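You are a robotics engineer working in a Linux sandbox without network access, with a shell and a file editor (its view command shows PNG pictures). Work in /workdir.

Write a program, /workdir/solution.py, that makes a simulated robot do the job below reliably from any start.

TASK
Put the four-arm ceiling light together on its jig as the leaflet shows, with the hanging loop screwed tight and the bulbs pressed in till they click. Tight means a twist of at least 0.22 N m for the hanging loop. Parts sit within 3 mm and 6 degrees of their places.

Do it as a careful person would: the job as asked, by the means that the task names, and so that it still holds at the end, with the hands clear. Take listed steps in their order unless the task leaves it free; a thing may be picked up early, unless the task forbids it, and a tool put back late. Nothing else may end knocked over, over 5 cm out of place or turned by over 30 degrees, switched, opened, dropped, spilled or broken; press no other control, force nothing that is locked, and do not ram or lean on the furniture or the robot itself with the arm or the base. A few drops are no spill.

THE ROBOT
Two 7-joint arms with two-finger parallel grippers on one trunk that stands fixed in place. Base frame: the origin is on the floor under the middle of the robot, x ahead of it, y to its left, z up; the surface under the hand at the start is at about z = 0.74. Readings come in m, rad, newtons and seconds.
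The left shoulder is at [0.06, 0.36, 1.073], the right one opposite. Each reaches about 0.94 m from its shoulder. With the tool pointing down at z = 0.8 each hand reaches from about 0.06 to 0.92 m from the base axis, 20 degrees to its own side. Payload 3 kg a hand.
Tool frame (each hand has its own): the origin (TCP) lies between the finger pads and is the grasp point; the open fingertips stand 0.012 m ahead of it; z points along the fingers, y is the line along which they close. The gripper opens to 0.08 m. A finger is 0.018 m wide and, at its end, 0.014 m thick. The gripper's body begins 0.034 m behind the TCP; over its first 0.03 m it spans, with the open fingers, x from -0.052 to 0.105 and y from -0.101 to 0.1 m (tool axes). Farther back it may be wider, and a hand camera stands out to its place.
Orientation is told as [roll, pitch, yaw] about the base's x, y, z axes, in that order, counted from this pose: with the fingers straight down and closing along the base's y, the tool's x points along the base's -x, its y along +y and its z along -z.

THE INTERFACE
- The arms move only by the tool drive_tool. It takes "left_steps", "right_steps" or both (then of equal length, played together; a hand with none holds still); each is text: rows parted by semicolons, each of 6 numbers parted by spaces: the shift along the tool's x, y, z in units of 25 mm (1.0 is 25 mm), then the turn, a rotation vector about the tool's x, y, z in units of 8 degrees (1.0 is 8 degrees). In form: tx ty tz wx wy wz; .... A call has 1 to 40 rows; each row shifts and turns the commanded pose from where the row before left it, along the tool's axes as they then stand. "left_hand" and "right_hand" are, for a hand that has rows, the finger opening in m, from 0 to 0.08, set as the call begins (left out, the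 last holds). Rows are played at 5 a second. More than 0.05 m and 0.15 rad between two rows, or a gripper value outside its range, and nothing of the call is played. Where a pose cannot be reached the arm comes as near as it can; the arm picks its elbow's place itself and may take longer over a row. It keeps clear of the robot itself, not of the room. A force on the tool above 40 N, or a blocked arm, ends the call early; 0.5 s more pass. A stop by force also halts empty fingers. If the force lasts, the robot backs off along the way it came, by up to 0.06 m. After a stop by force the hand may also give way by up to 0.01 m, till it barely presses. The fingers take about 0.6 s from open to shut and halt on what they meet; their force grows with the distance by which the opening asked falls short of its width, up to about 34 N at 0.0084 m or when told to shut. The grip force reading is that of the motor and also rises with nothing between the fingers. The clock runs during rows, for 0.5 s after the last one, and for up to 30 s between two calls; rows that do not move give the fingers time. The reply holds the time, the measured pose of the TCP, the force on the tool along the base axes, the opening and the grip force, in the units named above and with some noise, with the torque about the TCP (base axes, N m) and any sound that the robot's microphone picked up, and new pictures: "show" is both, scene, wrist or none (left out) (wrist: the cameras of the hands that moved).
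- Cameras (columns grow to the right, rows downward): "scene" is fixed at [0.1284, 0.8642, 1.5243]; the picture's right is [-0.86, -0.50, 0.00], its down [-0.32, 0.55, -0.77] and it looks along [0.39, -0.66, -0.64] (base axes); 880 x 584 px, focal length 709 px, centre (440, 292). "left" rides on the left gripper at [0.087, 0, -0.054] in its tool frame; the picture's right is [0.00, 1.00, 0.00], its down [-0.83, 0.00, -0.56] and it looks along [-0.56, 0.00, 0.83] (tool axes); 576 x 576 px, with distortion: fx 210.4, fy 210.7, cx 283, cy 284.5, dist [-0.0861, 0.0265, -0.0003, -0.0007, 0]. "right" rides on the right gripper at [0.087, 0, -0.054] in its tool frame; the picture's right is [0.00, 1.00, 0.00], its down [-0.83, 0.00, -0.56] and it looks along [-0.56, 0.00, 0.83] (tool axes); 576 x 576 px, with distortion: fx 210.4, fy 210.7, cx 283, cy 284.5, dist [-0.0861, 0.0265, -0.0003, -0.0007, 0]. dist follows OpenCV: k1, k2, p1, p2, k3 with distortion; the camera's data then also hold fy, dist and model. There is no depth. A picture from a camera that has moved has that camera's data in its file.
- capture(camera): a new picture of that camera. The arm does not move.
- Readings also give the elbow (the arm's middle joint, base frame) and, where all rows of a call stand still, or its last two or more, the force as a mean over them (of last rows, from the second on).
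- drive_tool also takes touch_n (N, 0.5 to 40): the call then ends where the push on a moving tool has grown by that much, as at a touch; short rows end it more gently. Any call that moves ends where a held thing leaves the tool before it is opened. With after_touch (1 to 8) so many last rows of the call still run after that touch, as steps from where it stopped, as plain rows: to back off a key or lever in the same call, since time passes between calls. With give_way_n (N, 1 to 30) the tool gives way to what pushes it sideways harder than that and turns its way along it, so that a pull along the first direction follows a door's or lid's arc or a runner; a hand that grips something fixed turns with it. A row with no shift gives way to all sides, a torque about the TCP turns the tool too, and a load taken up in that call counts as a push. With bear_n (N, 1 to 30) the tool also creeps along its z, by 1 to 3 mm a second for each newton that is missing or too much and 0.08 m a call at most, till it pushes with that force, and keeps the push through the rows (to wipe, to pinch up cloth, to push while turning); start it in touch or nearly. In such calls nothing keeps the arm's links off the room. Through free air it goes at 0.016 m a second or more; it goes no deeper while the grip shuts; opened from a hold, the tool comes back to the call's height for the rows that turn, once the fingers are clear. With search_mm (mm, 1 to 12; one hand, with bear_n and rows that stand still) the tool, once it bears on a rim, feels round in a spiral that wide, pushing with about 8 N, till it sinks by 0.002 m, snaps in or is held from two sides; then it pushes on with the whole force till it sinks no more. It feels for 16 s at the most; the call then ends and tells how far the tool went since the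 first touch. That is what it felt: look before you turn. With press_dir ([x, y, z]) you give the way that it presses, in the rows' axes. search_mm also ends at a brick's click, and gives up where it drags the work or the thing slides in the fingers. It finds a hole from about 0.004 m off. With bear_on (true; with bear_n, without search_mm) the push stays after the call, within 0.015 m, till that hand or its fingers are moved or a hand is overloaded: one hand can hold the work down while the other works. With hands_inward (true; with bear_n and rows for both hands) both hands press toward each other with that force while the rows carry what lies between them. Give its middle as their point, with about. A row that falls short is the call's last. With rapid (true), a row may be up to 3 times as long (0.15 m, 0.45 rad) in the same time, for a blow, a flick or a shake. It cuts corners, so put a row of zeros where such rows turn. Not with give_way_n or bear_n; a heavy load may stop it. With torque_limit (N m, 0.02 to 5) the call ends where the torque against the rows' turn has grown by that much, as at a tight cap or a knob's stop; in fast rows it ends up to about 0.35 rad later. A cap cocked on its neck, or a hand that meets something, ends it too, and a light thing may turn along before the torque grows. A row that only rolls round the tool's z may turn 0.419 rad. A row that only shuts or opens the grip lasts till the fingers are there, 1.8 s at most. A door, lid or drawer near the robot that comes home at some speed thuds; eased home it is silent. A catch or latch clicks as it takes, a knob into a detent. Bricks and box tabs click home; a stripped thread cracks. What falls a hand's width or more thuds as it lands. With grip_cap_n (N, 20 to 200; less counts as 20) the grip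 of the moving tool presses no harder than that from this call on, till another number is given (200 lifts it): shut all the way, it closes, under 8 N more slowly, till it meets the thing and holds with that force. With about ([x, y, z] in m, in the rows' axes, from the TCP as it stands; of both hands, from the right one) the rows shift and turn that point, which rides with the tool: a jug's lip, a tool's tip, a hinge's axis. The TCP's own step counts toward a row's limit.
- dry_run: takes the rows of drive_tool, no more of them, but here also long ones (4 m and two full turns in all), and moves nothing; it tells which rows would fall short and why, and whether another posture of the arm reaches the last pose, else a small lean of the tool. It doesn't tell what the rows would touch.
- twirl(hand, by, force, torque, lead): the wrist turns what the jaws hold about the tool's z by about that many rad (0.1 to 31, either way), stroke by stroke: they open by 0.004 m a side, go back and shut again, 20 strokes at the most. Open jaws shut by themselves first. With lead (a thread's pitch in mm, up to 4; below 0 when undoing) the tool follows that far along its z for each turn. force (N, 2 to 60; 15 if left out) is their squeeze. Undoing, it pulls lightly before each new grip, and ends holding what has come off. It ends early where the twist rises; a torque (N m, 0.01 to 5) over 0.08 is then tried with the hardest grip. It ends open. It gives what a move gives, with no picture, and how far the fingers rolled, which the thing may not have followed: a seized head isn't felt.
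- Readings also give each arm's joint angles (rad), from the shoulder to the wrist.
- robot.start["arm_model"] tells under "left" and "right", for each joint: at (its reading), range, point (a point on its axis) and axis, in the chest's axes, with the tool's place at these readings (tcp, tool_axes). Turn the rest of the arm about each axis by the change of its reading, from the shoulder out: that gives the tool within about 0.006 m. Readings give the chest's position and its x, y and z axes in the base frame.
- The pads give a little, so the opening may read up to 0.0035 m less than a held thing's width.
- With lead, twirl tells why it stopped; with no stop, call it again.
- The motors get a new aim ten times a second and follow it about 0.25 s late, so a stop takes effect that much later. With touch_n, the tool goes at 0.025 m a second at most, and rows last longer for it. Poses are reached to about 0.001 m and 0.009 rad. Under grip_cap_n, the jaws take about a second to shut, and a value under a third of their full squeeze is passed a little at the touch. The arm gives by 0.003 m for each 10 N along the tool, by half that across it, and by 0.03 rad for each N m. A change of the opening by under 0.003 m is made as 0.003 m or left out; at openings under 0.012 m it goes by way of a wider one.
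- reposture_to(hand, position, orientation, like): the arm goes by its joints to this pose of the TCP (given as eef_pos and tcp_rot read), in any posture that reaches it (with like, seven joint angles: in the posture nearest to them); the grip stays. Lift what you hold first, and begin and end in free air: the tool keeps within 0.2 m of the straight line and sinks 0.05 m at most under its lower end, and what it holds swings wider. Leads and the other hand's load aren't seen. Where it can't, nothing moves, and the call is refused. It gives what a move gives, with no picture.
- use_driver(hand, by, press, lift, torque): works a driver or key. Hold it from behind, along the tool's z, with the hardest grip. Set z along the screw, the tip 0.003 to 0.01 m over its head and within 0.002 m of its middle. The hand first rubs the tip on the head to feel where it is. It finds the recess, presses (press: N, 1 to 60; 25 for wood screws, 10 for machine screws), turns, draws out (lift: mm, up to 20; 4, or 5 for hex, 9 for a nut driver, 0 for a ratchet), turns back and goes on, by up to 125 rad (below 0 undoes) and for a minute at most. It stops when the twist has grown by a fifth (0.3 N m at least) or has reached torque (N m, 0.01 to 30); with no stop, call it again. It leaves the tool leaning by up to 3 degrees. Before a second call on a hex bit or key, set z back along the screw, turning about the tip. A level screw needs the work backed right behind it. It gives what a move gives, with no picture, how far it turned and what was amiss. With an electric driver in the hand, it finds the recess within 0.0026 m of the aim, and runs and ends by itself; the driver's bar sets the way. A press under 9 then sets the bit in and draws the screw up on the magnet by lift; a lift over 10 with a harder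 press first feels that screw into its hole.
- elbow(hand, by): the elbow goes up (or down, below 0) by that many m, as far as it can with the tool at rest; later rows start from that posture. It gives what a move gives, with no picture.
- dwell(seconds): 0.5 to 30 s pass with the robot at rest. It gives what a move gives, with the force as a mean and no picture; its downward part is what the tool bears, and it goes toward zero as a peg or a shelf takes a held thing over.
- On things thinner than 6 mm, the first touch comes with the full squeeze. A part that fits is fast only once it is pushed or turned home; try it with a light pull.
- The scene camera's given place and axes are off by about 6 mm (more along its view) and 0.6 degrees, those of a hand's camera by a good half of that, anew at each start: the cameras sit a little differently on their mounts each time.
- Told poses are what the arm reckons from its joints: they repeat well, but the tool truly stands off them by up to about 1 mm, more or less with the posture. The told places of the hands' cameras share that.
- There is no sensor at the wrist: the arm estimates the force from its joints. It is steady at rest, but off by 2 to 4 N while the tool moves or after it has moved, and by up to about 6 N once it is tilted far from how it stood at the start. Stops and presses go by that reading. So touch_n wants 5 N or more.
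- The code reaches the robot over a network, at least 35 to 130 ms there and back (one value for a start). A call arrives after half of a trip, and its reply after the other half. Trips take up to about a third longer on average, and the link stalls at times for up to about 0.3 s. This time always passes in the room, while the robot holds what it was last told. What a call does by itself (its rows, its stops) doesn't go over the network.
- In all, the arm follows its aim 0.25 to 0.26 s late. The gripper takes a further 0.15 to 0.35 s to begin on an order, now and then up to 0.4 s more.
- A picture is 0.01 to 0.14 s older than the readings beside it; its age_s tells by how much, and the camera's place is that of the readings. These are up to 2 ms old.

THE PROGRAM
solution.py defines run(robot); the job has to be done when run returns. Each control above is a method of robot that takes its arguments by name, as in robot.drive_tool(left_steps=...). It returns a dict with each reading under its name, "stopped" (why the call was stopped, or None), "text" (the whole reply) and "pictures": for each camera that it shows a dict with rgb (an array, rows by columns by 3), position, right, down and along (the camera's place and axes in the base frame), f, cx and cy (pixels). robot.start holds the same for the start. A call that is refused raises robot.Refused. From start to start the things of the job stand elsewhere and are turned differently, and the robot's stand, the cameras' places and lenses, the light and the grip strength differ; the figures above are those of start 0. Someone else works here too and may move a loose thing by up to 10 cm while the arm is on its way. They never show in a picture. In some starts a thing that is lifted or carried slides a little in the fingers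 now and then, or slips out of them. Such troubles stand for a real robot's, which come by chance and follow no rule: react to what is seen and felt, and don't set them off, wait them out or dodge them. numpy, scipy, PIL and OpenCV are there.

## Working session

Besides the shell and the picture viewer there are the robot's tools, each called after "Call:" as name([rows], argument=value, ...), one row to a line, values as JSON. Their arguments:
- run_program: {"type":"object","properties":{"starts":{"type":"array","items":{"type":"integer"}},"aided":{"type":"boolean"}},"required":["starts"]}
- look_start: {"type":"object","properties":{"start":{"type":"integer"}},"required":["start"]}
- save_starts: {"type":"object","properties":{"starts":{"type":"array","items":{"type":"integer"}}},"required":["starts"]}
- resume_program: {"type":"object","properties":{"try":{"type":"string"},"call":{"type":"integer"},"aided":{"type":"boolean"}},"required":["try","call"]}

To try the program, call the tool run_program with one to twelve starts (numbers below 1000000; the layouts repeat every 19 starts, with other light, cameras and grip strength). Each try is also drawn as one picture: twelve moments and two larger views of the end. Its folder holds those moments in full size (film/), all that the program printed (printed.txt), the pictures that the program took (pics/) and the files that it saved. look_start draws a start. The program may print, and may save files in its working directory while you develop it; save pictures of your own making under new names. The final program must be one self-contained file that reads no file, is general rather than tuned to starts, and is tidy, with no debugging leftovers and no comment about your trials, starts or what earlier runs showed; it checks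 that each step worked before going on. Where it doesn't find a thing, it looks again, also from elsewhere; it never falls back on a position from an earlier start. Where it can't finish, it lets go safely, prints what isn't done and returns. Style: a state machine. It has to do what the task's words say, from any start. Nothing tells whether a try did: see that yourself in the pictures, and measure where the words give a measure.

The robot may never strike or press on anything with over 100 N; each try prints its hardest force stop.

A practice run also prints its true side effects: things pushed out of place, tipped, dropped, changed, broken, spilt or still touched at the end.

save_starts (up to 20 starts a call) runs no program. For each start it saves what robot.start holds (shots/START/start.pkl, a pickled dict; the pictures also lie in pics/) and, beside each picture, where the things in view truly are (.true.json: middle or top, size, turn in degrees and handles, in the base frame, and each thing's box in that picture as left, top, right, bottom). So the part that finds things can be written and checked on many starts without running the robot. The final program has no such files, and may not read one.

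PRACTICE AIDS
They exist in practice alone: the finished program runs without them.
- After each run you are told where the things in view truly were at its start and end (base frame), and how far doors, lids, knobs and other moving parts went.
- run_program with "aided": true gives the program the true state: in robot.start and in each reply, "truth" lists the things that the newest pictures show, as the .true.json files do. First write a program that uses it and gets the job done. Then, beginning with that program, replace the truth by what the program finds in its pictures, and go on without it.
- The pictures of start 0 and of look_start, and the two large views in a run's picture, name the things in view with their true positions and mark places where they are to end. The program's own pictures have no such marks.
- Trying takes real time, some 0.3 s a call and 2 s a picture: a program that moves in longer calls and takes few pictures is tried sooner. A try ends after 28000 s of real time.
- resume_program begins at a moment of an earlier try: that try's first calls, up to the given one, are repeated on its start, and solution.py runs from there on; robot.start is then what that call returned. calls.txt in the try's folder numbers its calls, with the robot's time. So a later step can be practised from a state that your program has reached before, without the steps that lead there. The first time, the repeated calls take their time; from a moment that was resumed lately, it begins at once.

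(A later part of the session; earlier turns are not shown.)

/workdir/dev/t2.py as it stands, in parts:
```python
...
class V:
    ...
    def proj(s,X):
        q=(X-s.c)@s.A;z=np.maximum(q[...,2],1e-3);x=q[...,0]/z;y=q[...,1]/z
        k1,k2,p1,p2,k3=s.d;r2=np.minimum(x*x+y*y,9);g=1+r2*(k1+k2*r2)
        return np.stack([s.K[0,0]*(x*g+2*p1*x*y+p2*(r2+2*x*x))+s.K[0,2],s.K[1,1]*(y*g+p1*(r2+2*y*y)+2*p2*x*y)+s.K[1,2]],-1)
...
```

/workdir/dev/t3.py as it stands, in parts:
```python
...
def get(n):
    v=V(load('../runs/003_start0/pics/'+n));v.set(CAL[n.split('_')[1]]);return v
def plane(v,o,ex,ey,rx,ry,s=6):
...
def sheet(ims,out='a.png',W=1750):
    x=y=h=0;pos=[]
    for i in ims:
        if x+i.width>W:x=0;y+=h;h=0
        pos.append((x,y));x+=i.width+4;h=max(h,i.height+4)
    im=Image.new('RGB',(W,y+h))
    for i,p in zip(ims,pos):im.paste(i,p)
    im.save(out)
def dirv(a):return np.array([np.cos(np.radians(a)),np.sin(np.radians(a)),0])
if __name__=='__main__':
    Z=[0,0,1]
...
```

View /workdir/dev/a.png

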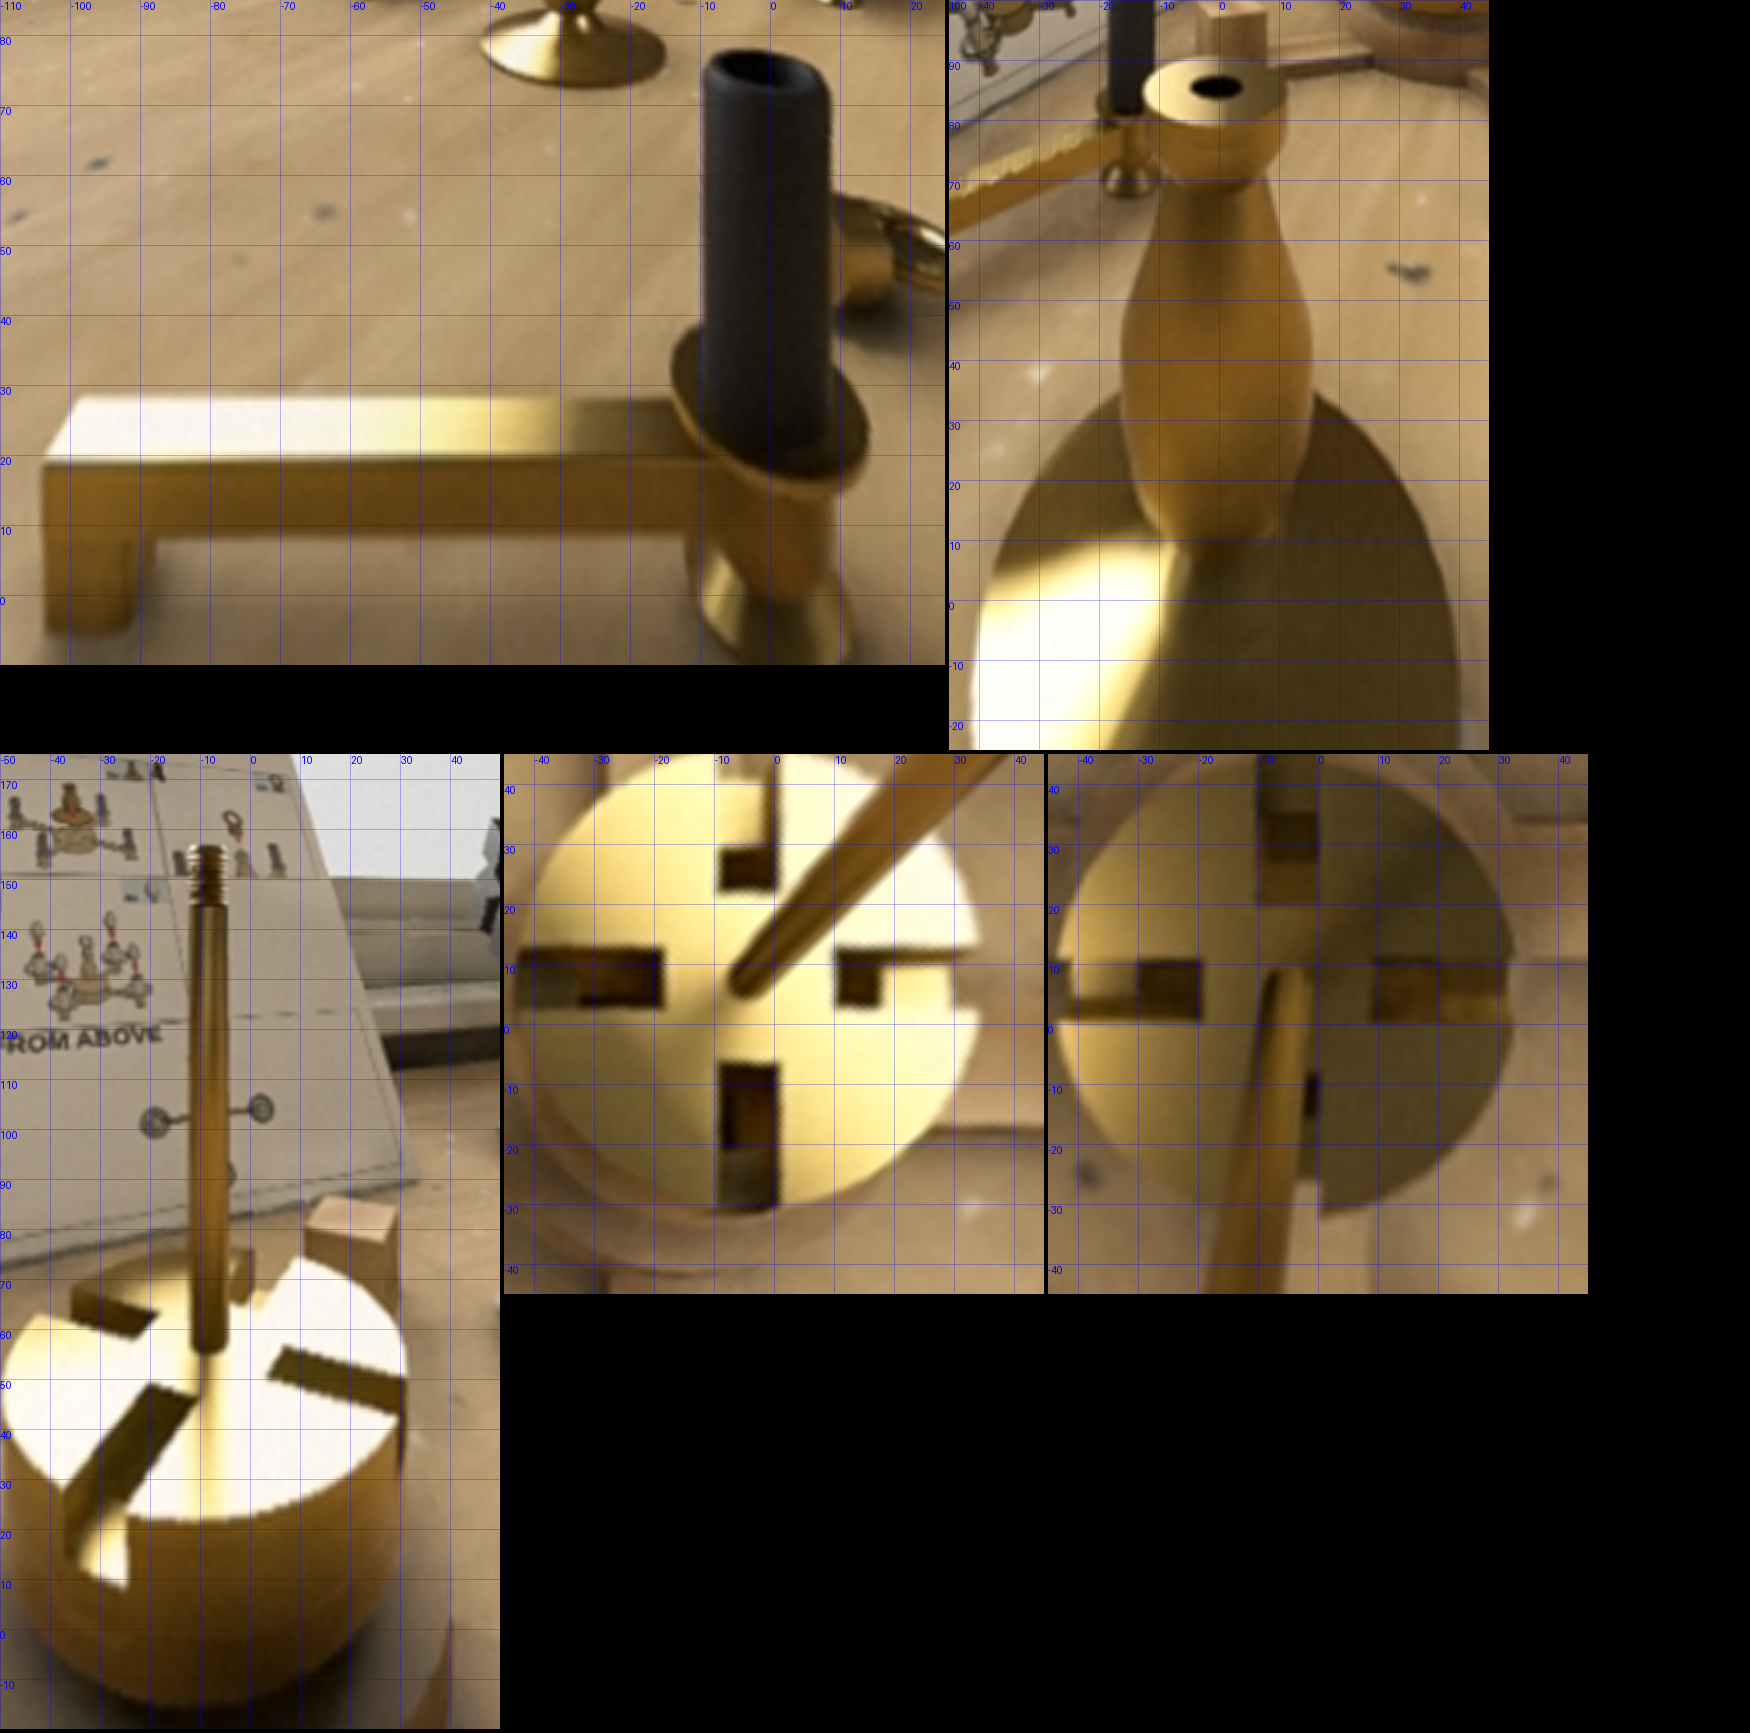

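```bash
mkdir -p /workdir/src && cd /workdir/src && cat > a_head.py <<'EOF'
"""Puts the four-arm ceiling light together on its jig.

Order of the leaflet: arms, column, hanging loop, dishes, candle tubes, bulbs.

The hand cameras are calibrated on the grain of the bench.  Parts are found by
their colour and then measured by fitting their outlines to the pictures, on
the bench and again in the fingers.  Every grasp and move is checked against
what was seen.  A state machine at the end of this file runs the job.

Lengths are in metres, except in the drawings of the parts (millimetres).
A pose is a 4 x 4 matrix in the base frame.
"""
import math

import cv2
import numpy as np
from scipy import ndimage
from scipy.optimize import least_squares
from scipy.spatial import cKDTree
from scipy.spatial.transform import Rotation

MM = 0.001
DEG = math.pi / 180
BENCH = 0.74
X, Y, Z = np.eye(3)
SIDES = ("left", "right")


# ---------------------------------------------------------------- geometry

def unit(v):
    return v / np.maximum(np.linalg.norm(v, axis=-1, keepdims=True), 1e-12)


def turn(vector):
    """Rotation matrix of a rotation vector."""
    return cv2.Rodrigues(np.asarray(vector, float))[0]


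def turn_vector(rotation):
    return Rotation.from_matrix(rotation).as_rotvec()


def pose(position=(0, 0, 0), rotation=np.eye(3)):
    matrix = np.eye(4)
    matrix[:3, :3] = rotation
    matrix[:3, 3] = position
    return matrix


def inverse(matrix):
    back = matrix[:3, :3].T
    return pose(-back @ matrix[:3, 3], back)


def apply(matrix, points):
    return points @ matrix[:3, :3].T + matrix[:3, 3]


def shifted(matrix, by):
    return pose(matrix[:3, 3] + by, matrix[:3, :3])


def turned_about(matrix, vector, pivot):
    rotation = turn(vector)
    return pose(pivot + rotation @ (matrix[:3, 3] - pivot), rotation @ matrix[:3, :3])


def angle_between(a, b):
    return math.atan2(np.linalg.norm(np.cross(a, b)), np.dot(a, b))


def turn_onto(a, b):
    """The shortest rotation vector that takes direction a to direction b."""
    return unit(np.cross(a, b)) * angle_between(a, b)


def wrap(angle):
    return (angle + math.pi) % (2 * math.pi) - math.pi


def heading(v):
    return math.atan2(v[1], v[0])


def level(angle):
    return np.array([math.cos(angle), math.sin(angle), 0.0])


def tool_rotation(yaw=0.0, pitch=0.0, roll=0.0):
    return turn(Z * yaw) @ turn(Y * pitch) @ turn(X * roll) @ np.diag([-1.0, 1.0, -1.0])
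EOF
cat > b_solids.py <<'EOF'


# ------------------------------------------------------------------ solids

class Lathe:
    """A solid turned about z.  Its section is a list of (radius, height),
    counter-clockwise; a third entry marks a corner that shows as a line."""

    CELL = 0.2 * MM

    def __init__(self, colour, *section):
        self.colour = colour
        self.section = np.array([p[:2] for p in section]) * MM
        self.lines = self.section[[len(p) > 2 for p in section]]
        self.corner = np.array([0.0, self.section[:, 1].min() - 10 * MM])
        self.size = np.ceil((self.section.max(0) + 10 * MM - self.corner) / self.CELL).astype(int)
        grid = np.stack(np.meshgrid(*map(np.arange, self.size), indexing="ij"), -1)
        grid = (grid + 0.5) * self.CELL + self.corner
        near = np.full(self.size, np.inf)
        inside = np.zeros(self.size, bool)
        for a, b in self.segments():
            along = np.clip((grid - a) @ (b - a) / np.dot(b - a, b - a), 0, 1)
            near = np.minimum(near, np.linalg.norm(grid - a - along[..., None] * (b - a), axis=-1))
            if a[1] != b[1]:
                crossing = a[0] + (grid[..., 1] - a[1]) * (b[0] - a[0]) / (b[1] - a[1])
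                inside ^= ((a[1] > grid[..., 1]) != (b[1] > grid[..., 1])) & (grid[..., 0] < crossing)
        self.table = np.where(inside, -near, near)

    def segments(self):
        pairs = zip(self.section, np.roll(self.section, -1, 0))
        return [(a, b) for a, b in pairs if a[0] > 0 or b[0] > 0]

    def distance(self, p):
        r = np.hypot(p[..., 0], p[..., 1]) / self.CELL
        z = (p[..., 2] - self.corner[1]) / self.CELL
        i, j = np.minimum(r, self.size[0] - 1), np.clip(z, 0, self.size[1] - 1)
        return self.table[i.astype(int), j.astype(int)] + np.hypot(r - i, z - j) * self.CELL

    def surface(self, step):
        rings = [circle(*p, step)[0] for a, b in self.segments() for p in spaced(a, b, step)]
        return np.vstack(rings)

    def edges(self, eye, step):
        found = [circle(r, z, step) for r, z in self.lines]
        reach, bearing = max(math.hypot(eye[0], eye[1]), 1e-6), heading(eye)
        for a, b in self.segments():
            out, up = unit(np.array([b[1] - a[1], a[0] - b[0]]))
            cosine = (a[0] - up * (eye[2] - a[1]) / out) / reach if out > 0.2 else 2
            if abs(cosine) < 1:
                for side in (-1, 1):
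                    radial = level(bearing + side * math.acos(cosine))
                    found.append(line(a[0] * radial + a[1] * Z, b[0] * radial + b[1] * Z, step))
        return found


class Block:
    """A box between two corners, turned about z by yaw."""

    def __init__(self, colour, low, high, yaw=0.0):
        self.colour = colour
        self.rotation = turn(Z * yaw)
        self.middle = (np.array(low) + high) / 2 * MM
        self.half = (np.array(high) - low) / 2 * MM

    def distance(self, p):
        q = np.abs(p @ self.rotation - self.middle) - self.half
        return np.linalg.norm(np.maximum(q, 0), axis=-1) + np.minimum(q.max(-1), 0)

    def surface(self, step):
        ticks = [np.linspace(-1, 1, math.ceil(2 * h / step) + 1) for h in self.half]
        grid = np.stack(np.meshgrid(*ticks), -1).reshape(-1, 3)
        return (grid[np.abs(grid).max(1) == 1] * self.half + self.middle) @ self.rotation.T

    def edges(self, eye, step):
        found = []
        for axis in range(3):
            for signs in ((1, 1), (1, -1), (-1, 1), (-1, -1)):
                ends = [np.insert(signs, axis, s) * self.half + self.middle for s in (-1, 1)]
                found.append(line(*(np.array(ends) @ self.rotation.T), step))
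        return found


class Ring:
    """A round wire ring that stands in the x-z plane."""

    def __init__(self, colour, height, radius, wire):
        self.colour = colour
        self.middle, self.radius, self.wire = Z * height * MM, radius * MM, wire * MM

    def distance(self, p):
        q = p - self.middle
        return np.hypot(np.hypot(q[..., 0], q[..., 2]) - self.radius, q[..., 1]) - self.wire

    def spokes(self, step):
        return circle(self.radius, 0, step)[0][:, [0, 2, 1]] / self.radius

    def surface(self, step):
        out = self.spokes(step)
        return np.vstack([self.middle + out * (self.radius + self.wire * math.cos(a))
                          + Y * self.wire * math.sin(a) for a in np.arange(6) * math.pi / 3])

    def edges(self, eye, step):
        out = self.spokes(step)
        core = self.middle + out * self.radius
        radial, axial = ((eye - core) * out).sum(1), eye[1]
        spread = np.arccos(np.clip(self.wire / np.hypot(radial, axial), -1, 1))
        found = []
        for side in (-1, 1):
            angle = (np.arctan2(axial, radial) + side * spread)[:, None]
            normal = out * np.cos(angle) + Y * np.sin(angle)
            points = core + normal * self.wire
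            found.append((points, unit(np.cross(normal, eye - points))))
        return found


def spaced(a, b, step):
    count = max(1, round(np.linalg.norm(b - a) / step))
    return a + ((np.arange(count) + 0.5) / count)[:, None] * (b - a)


def line(a, b, step):
    points = spaced(a, b, step)
    return points, np.tile(unit(b - a), (len(points), 1))


def circle(radius, height, step):
    count = max(8, round(2 * math.pi * radius / step))
    a = np.arange(count) * 2 * math.pi / count
    return (np.c_[radius * np.cos(a), radius * np.sin(a), np.full(count, height)],
            np.c_[-np.sin(a), np.cos(a), np.zeros(count)])


class Shape:
    """A union of solids, less the cuts."""

    def __init__(self, *solids, cuts=()):
        self.solids, self.cuts = solids, cuts
        patches = [solid.surface(3 * MM) for solid in solids]
        colours = np.concatenate([[s.colour] * len(p) for s, p in zip(solids, patches)])
        points = np.vstack(patches)
        outer = np.abs(self.distance(points)) < 0.3 * MM
        self.points, self.colours = points[outer], colours[outer]
        self.middle = (self.points.min(0) + self.points.max(0)) / 2
        self.radius = np.linalg.norm(self.points - self.middle, axis=1).max() + MM

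    def distance(self, p):
        near = np.min([solid.distance(p) for solid in self.solids], 0)
        for cut in self.cuts:
            near = np.maximum(near, -cut.distance(p))
        return near

    def hides(self, points, eye, margin=-0.25 * MM):
        """Which of the points this shape hides from the eye (all in its own frame)."""
        ray = unit(eye - points)
        closest = ((self.middle - points) * ray).sum(1)
        miss = np.linalg.norm(points + closest[:, None] * ray - self.middle, axis=1)
        half = np.sqrt(np.maximum((self.radius + margin) ** 2 - miss ** 2, 0))
        gone = np.maximum(closest - half, 0.5 * MM)
        end = np.minimum(closest + half, np.linalg.norm(eye - points, axis=1))
        hidden = np.zeros(len(points), bool)
        going = np.flatnonzero(gone < end)
        while len(going):
            clear = self.distance(points[going] + gone[going, None] * ray[going]) - margin
            hidden[going] = clear < 0
            gone[going] += np.maximum(clear, 1.2 * MM)
            going = going[(clear >= 0) & (gone[going] < end[going])]
        return hidden

    def outline(self, eye, step):
        """Points and directions of the lines that an eye sees of the shape."""
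        found = [e for solid in (*self.solids, *self.cuts) for e in solid.edges(eye, step)]
        points, tangents = (np.vstack(column) for column in zip(*found))
        outer = np.abs(self.distance(points)) < 0.2 * MM
        points, tangents = points[outer], tangents[outer]
        seen = ~self.hides(points, eye)
        return points[seen], tangents[seen]
EOF
cat > /workdir/dev/dims.py <<'EOF'
import sys
exec(open('/workdir/src/a_head.py').read());exec(open('/workdir/src/b_solids.py').read())
from t3 import get,sheet,V,load
from PIL import Image,ImageDraw
np.set_printoptions(precision=2,suppress=True,linewidth=200)
L='line'
def jig(R=38,top=57.5,bot=30,w=5,r0=14,r1=27,fl=10,rod=4,tip=156,post0=103,post1=129,pw=13,ph=33,ped=45,leg=8):
    return Shape(Lathe('brass',(0,bot),(R,bot,L),(R,top,L),(rod,top,L),(rod,tip,L),(0,tip)),
      Lathe('wood',(0,0),(ped,0,L),(ped,bot,L),(0,bot)),
      *[Block('wood',(post0,-pw,0),(post1,pw,ph),k*math.pi/2) for k in range(4)],
      *[Block('wood',(0,-pw,0),(post1,pw,leg),k*math.pi/2) for k in range(4)],
      cuts=[Block('brass',(r0,-w,top-fl),(R,w,top),k*math.pi/2) for k in range(4)]+[Block('brass',(r0,-w,top-fl-14),(r1,w,top+1),k*math.pi/2) for k in range(4)]+[Block('brass',(r0,-w,top-fl),(R+1,w,top+1),k*math.pi/2) for k in range(4)])
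def arm(x0=-101,x1=-89,w=4.5,b0=14,b1=24,rf=10,rn=6,zn=6,rs=9,zs=9,rc=13,zc0=25,zc=27,r=8.5,top=75,ri=5.5,ch=1.2):
    return Shape(Block('brass',(x0,-w,b0),(0,w,b1)),Block('brass',(x0,-w,0),(x1,w,b0+.01)),
      Lathe('brass',(0,0),(rf,0,L),(rn,zn),(rs,zs),(rs,zc0-2),(rc,zc0,L),(rc,zc,L),(0,zc)),
      Lathe('black',(0,zc-1),(r,zc-1),(r,top-ch),(r-ch,top,L),(ri,top,L),(ri,top-12),(0,top-12)))
def column(R=38,z0=2,r1=9,z1=12,r2=11,z2=20,r3=15,z3=32,r4=15.5,z4=42,r5=12,z5=56,r6=8.5,z6=70,rt=12,zt=77,top=85,ri=4.5):
    return Shape(Lathe('brass',(ri,0),(R,0),(R,z0,L),(r1,z1),(r2,z2),(r3,z3),(r4,z4),(r5,z5),(r6,z6),(rt,zt),(rt,top,L),(ri,top,L)))
def loop(r=11,h=15,r2=6,h2=18,zc=32,R=13,w=3,ri=4):
    return Shape(Lathe('brass',(0,12),(ri,12),(ri,0,L),(r,0,L),(r,h,L),(r2,h2),(0,h2)),Ring('brass',zc,R,w))
def dish(ri=9.2,rb=18,R=29,zb=6,top=14,Ri=27,zf=3):
    return Shape(Lathe('glass',(ri,0),(rb,0),(R,zb,L),(R,top,L),(Ri,top,L),(Ri,zb+1),(rb,zf),(ri,zf,L)))
def tube(R=12,ri=9.2,top=41):
    return Shape(Lathe('cream',(ri,0),(R,0,L),(R,top,L),(ri,top,L)))
def bulb(rc=4.5,zc=10,r0=6,r1=10.5,r2=12.5,r3=12,r4=9,r5=5.5,r6=2,top=56):
    return Shape(Lathe('steel',(0,0),(rc,0,L),(rc,zc+1),(0,zc+1)),Lathe('white',(0,zc),(r0,zc),(r1,15),(r2,22),(r3,30),(r4,41),(r5,50),(r6,top),(0,top)))
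def search(v,uv,n,rad):
    s=np.arange(-rad-1,rad+1.01,0.25);t=np.c_[-n[:,1],n[:,0]]
    prof=0
    for k in(-1,0,1):
        P=(uv[:,None]+s[None,:,None]*n[:,None]+k*.8*t[:,None]).astype(np.float32)
        prof=prof+cv2.remap(v.p['rgb'].astype(np.float32),P[...,0],P[...,1],cv2.INTER_CUBIC)/3
    g=np.linalg.norm(prof[:,4:]-prof[:,:-4],axis=-1);s=s[2:-2]
    pk=(g[:,1:-1]>=g[:,:-2])&(g[:,1:-1]>g[:,2:])
    off=s[1:-1]+0.25*0.5*(g[:,:-2]-g[:,2:])/np.minimum(g[:,:-2]+g[:,2:]-2*g[:,1:-1],-1e-6)
    g=g[:,1:-1];st=pk*g*g/(g*g+14**2)
    sc=st*np.exp(-.5*(off/(rad*.6))**2);k=sc.argmax(1);i=np.arange(len(k))
    return off[i,k],st[i,k]
def fit(fn,items,free,dof='xy',rads=(4,3,2,2,1.5,1.5),**kw):
    import inspect
    P={k:p.default for k,p in inspect.signature(fn).parameters.items()};P.update(kw)
    for it,rad in enumerate(rads):
        fr=free if it>0 else []
        S=fn(**P);D=[fn(**{**P,k:P[k]+0.05}) for k in fr]
        rows=[];res=[];W=[];nd=len(dof)
        def mv(T,d,e):
            c=apply(T,S.middle)
            if d in 'xyz':return shifted(T,np.eye(3)['xyz'.index(d)]*e*MM)
            if d=='t':return turned_about(T,unit(np.cross(Z,T[:3,2]))*e*.02,c)
            if d=='s':return turned_about(T,T[:3,2]*e*.02,c)
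            return turned_about(T,np.eye(3)['abc'.index(d)]*e*.02,c)
        for j,(T,vs) in enumerate(items):
            for v in vs:
                eye=apply(inverse(T),v.c);step=1.2*MM
                p,t=S.outline(eye,step);uv=v.proj(apply(T,p));d=v.proj(apply(T,p+t*1e-4))-uv
                n=unit(np.c_[d[:,1],-d[:,0]]);ok=(uv[:,1]<430)&(uv.min(1)>3)&(uv[:,0]<572)
                off,st=search(v,uv,n,rad);J=np.zeros((len(p),len(fr)+nd*len(items)))
                for k,Sd in enumerate(D):
                    q=np.vstack([e[0] for so in (*Sd.solids,*Sd.cuts) for e in so.edges(eye,step)])
                    dd,ii=cKDTree(q).query(p);J[:,k]=((v.proj(apply(T,q[ii]))-uv)*n).sum(1)/0.05*(dd<0.3*MM)
                for k,dn in enumerate(dof):
                    J[:,len(fr)+j*nd+k]=((v.proj(apply(mv(T,dn,.05),p))-uv)*n).sum(1)/.05
                rows.append(J[ok]);res.append(off[ok]);W.append(st[ok])
        J=np.vstack(rows);r=np.concatenate(res);W=np.concatenate(W);x=np.zeros(J.shape[1])
        for _ in range(6):
            w=W/(1+((r-J@x)/(rad*.3))**2);Hs=J.T@(J*w[:,None])+np.eye(len(x))*1.0;x=np.linalg.solve(Hs,J.T@(w*r))
        for k,n in enumerate(fr):P[n]+=x[k]
        for j,itx in enumerate(items):
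            for k,dn in enumerate(dof):itx[0]=mv(itx[0],dn,x[len(fr)+j*nd+k])
    sd=np.sqrt(np.diag(np.linalg.inv(Hs)))*.5
    print(fn.__name__,', '.join(f'{k}={P[k]:.2f}±{sd[i]:.2f}' for i,k in enumerate(free)),'medres',round(np.median(abs(r[W>.3])),2))
    for T,_ in items:print('   ',T[:3,3]*1000,'yaw',round(heading(T[:3,0])/DEG,2),'tilt',round(angle_between(T[:3,2],Z)/DEG,2))
    return fn(**P)
def overlay(S,T,v,size=430):
    p,t=S.outline(apply(inverse(T),v.c),1.0*MM);uv=v.proj(apply(T,p))
    lo=np.clip(uv.min(0)-5,0,575);hi=np.clip(uv.max(0)+5,0,575);z=size/max(hi-lo)
    M=np.array([[z,0,-lo[0]*z],[0,z,-lo[1]*z]]);im=cv2.warpAffine(v.p['rgb'],M,tuple(((hi-lo)*z).astype(int)),flags=cv2.INTER_CUBIC)
    for u in (uv-lo)*z:cv2.circle(im,tuple(np.round(u).astype(int)),1,(0,255,255),-1)
    return Image.fromarray(im).rotate(180)
def G(side,*n):return [get('%03d_%s'%(k,side)) for k in n]
def at(x,y,yaw=0,z=0.7403):return pose([x,y,z],turn(Z*yaw*DEG))
if __name__=='__main__':
    ims=[]
    def go(fn,items,free,dof,size=430,**kw):
        S=fit(fn,items,free.split(),dof,**kw)
        for T,vs in items:
            for v in vs:ims.append(overlay(S,T,v,size))
    if sys.argv[1]=='a':
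        go(jig,[[at(0.7005,0.1295,45),G('left',2,5,7,10,13)]],'R top bot w r0 r1 fl rod tip post0 post1 pw ph ped leg','xyc',size=570,rads=(5,4,4,3,3,2,2,1.5,1.5))
        e=level(-141*DEG)*0.0435
        go(arm,[[at(.613+e[0],.561+e[1],-141),G('left',27,30,33,21)]],'x0 x1 w b0 b1 rf rs rc zc r top ri','xyc')
    else:
        go(column,[[at(.695,.382),G('left',36,38,27,25)]],'R z0 r1 r2 r3 r4 r5 r6 rt zt top ri','xy')
        go(dish,[[at(.56,-.206,z=.741),G('right',43,45,48,51)]],'ri R zb top Ri zf','xy')
        go(tube,[[at(.575,-.275,z=.741),G('right',43,45,48,51)]],'R ri top','xy')
        R=turn(Z*10*DEG)@turn(Y*-89*DEG)
        go(bulb,[[pose(np.array([.718,-.186,.7535])-R[:,2]*.028,R),G('right',53,56,59,61)]],'rc r0 r1 r2 r3 r4 r5 r6 top','xyzct')
    sheet(ims)
EOF
cd /workdir/dev; time python3 dims.py a
```

```text
jig R=37.97±0.02, top=58.47±0.03, bot=24.75±0.09, w=5.18±0.02, r0=13.82±0.03, r1=26.79±0.08, fl=9.80±0.09, rod=3.88±0.02, tip=154.94±0.08, post0=101.24±0.02, post1=128.75±0.03, pw=13.82±0.01, ph=34.63±0.03, ped=45.83±0.02, leg=8.79±0.04 medres 0.22
    [700.39 129.92 740.3 ] yaw 44.96 tilt 0.0
arm x0=-100.59±0.07, x1=-88.92±0.13, w=4.53±0.02, b0=13.19±0.06, b1=24.25±0.04, rf=10.66±0.05, rs=8.75±0.09, rc=12.87±0.03, zc=28.96±0.06, r=8.44±0.02, top=75.04±0.03, ri=6.11±0.03 medres 0.25
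    [579.58 533.23 740.3 ] yaw -140.38 tilt 0.0
real	0m36.283s
user	0m36.613s
sys	0m0.656s
```

View /workdir/dev/a.png

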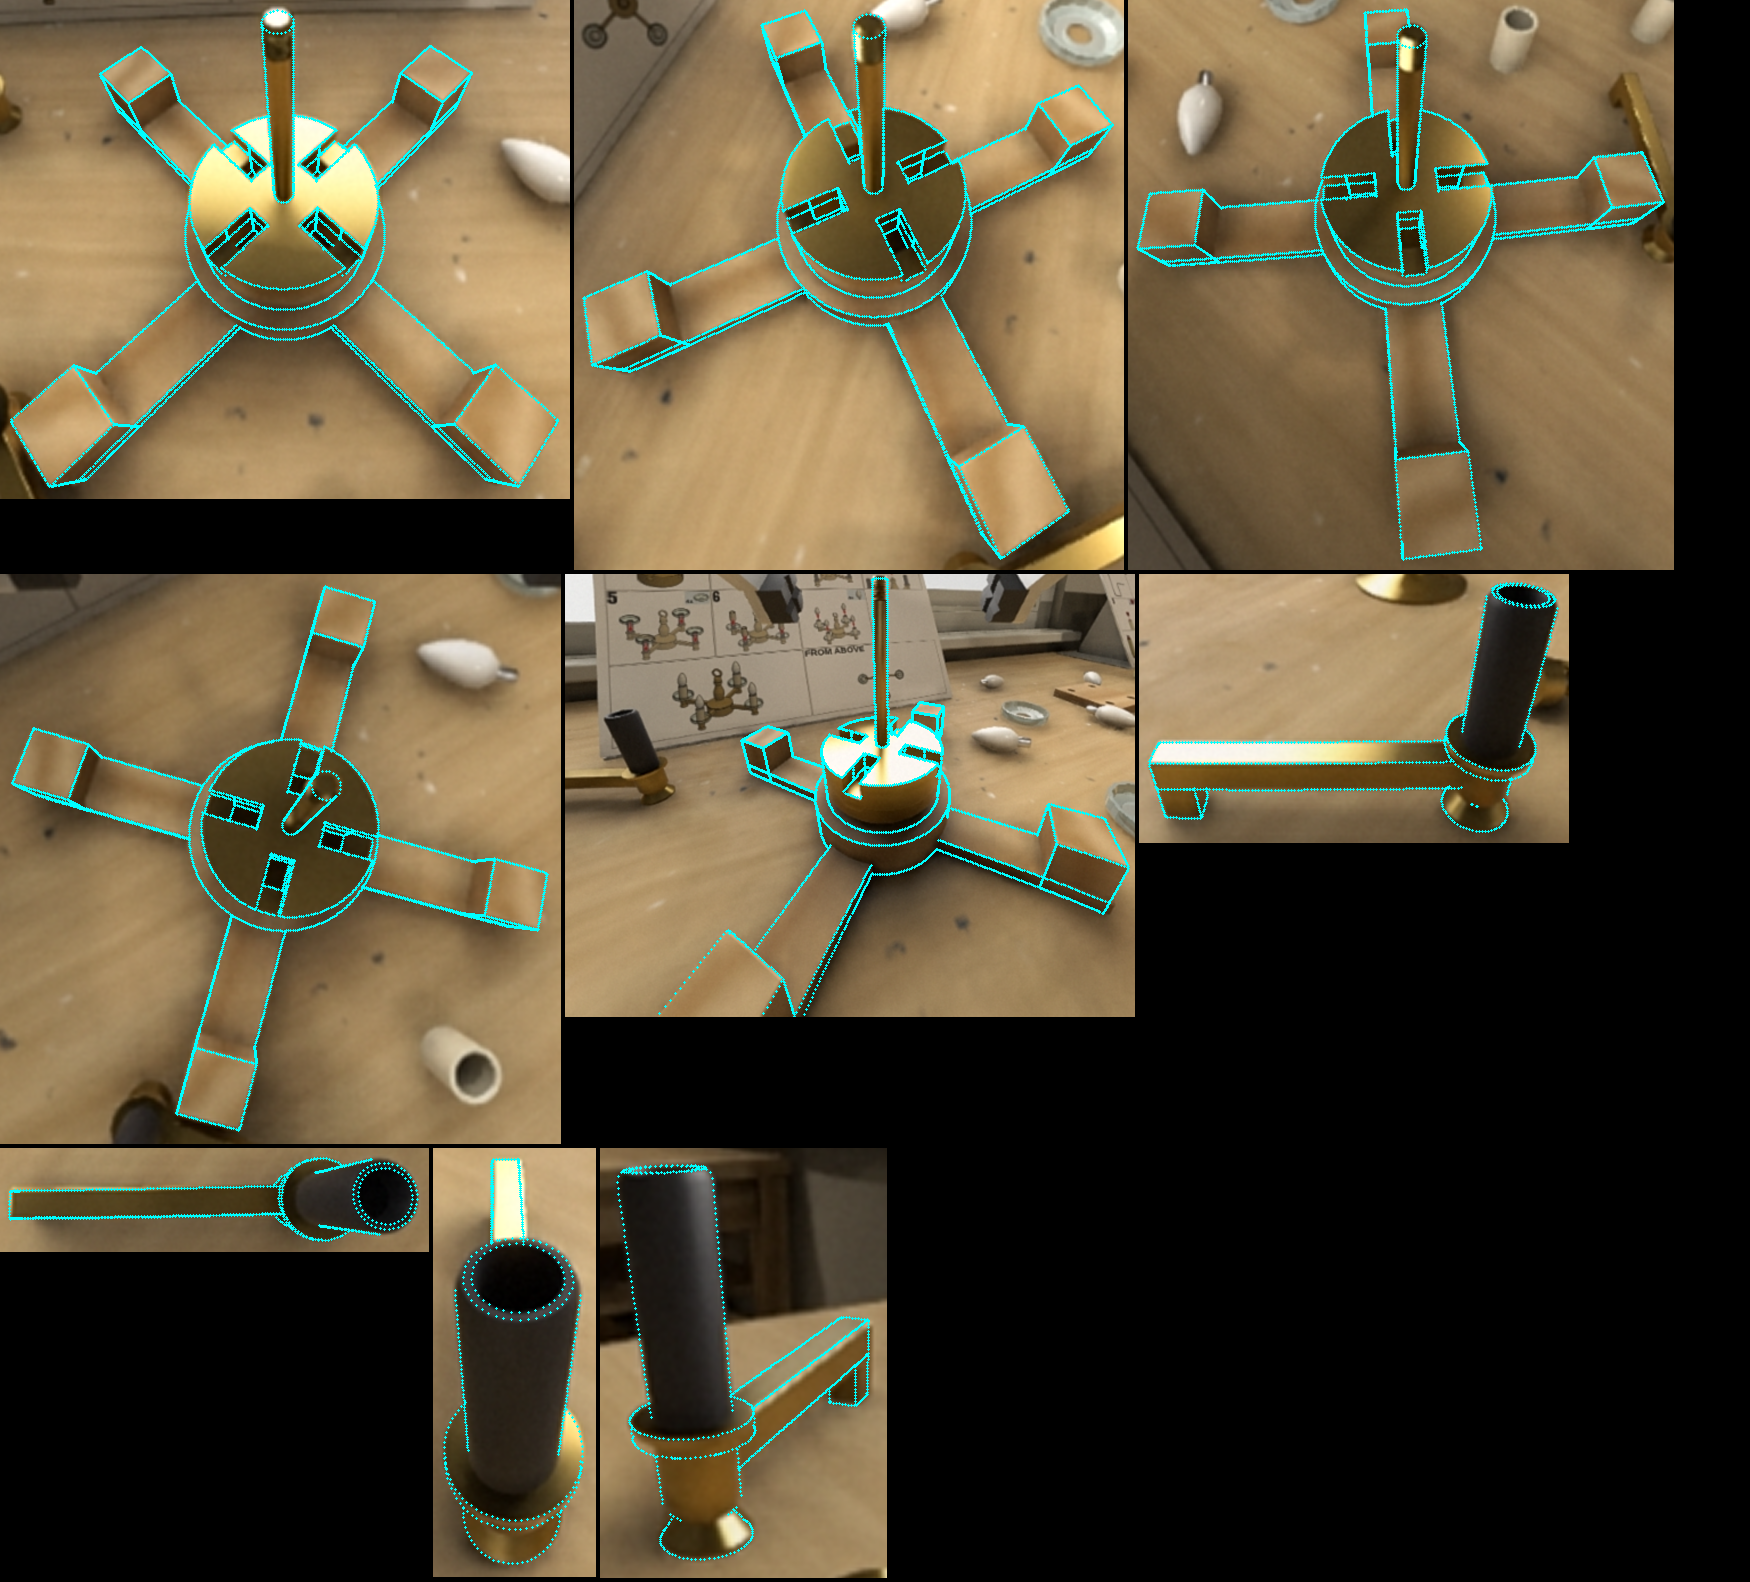

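```bash
cd /workdir/dev; python3 - <<'EOF'
s=open('dims.py').read()
s=s.replace("    sheet(ims)","""        c=[]
        from cam import onz
        v=get('018_left')
        def hit(v,u,w,z):
            r=v.und(np.array([[u,w]]))[0]@v.A.T;return v.c+r*(z-v.c[2])/r[2]
        ring=hit(v,108+360-326/1.6,60+340-(1321-1088)/1.6,0.746);boss=hit(v,108+360-262/1.6,60+340-(1283-1088)/1.6,0.752)
        a=unit(ring-boss);y=unit(np.cross(a,np.cross(Z,a)));R=np.c_[np.cross(y,a),y,a]
        print(ring,boss)
        go(loop,[[pose(ring-a*.032,R),G('left',16,18,21,25,30)]],'r h r2 h2 zc R w ri','xyzcts',rads=(6,5,4,3,3,2,2,1.5,1.5))
    sheet(ims)""")
open('dims.py','w').write(s)
EOF
time python3 dims.py b
```

```text
column R=37.93±0.02, z0=3.03±0.05, r1=5.76±0.26, r2=11.49±0.13, r3=15.81±0.10, r4=16.87±0.11, r5=12.47±0.09, r6=8.15±0.11, rt=11.99±0.04, zt=79.43±0.31, top=85.22±0.03, ri=4.23±0.08 medres 0.19
    [695.83 381.42 740.3 ] yaw 0.0 tilt 0.0
dish ri=9.17±0.03, R=28.66±0.02, zb=5.91±0.09, top=14.36±0.03, Ri=26.06±0.03, zf=4.34±0.07 medres 0.37
    [ 560.32 -204.93  741.  ] yaw 0.0 tilt 0.0
tube R=11.71±0.02, ri=9.64±0.04, top=41.48±0.03 medres 0.29
    [ 575.4  -273.41  741.  ] yaw 0.0 tilt 0.0
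bulb rc=4.94±0.06, r0=5.38±0.17, r1=10.15±0.12, r2=12.50±0.08, r3=12.33±0.07, r4=9.73±0.07, r5=5.68±0.09, r6=1.89±0.29, top=55.95±0.43 medres 0.29
    [ 744.32 -180.04  753.03] yaw 10.82 tilt 89.06
[0.57 0.45 0.75] [0.59 0.47 0.75]
loop r=10.42±0.03, h=13.06±0.05, r2=6.53±0.30, h2=18.80±0.42, zc=31.68±0.04, R=13.48±0.02, w=2.63±0.02, ri=4.36±0.10 medres 0.28
    [587.2  472.55 753.67] yaw -27.82 tilt 102.96
real	0m10.217s
user	0m10.307s
sys	0m0.132s
```

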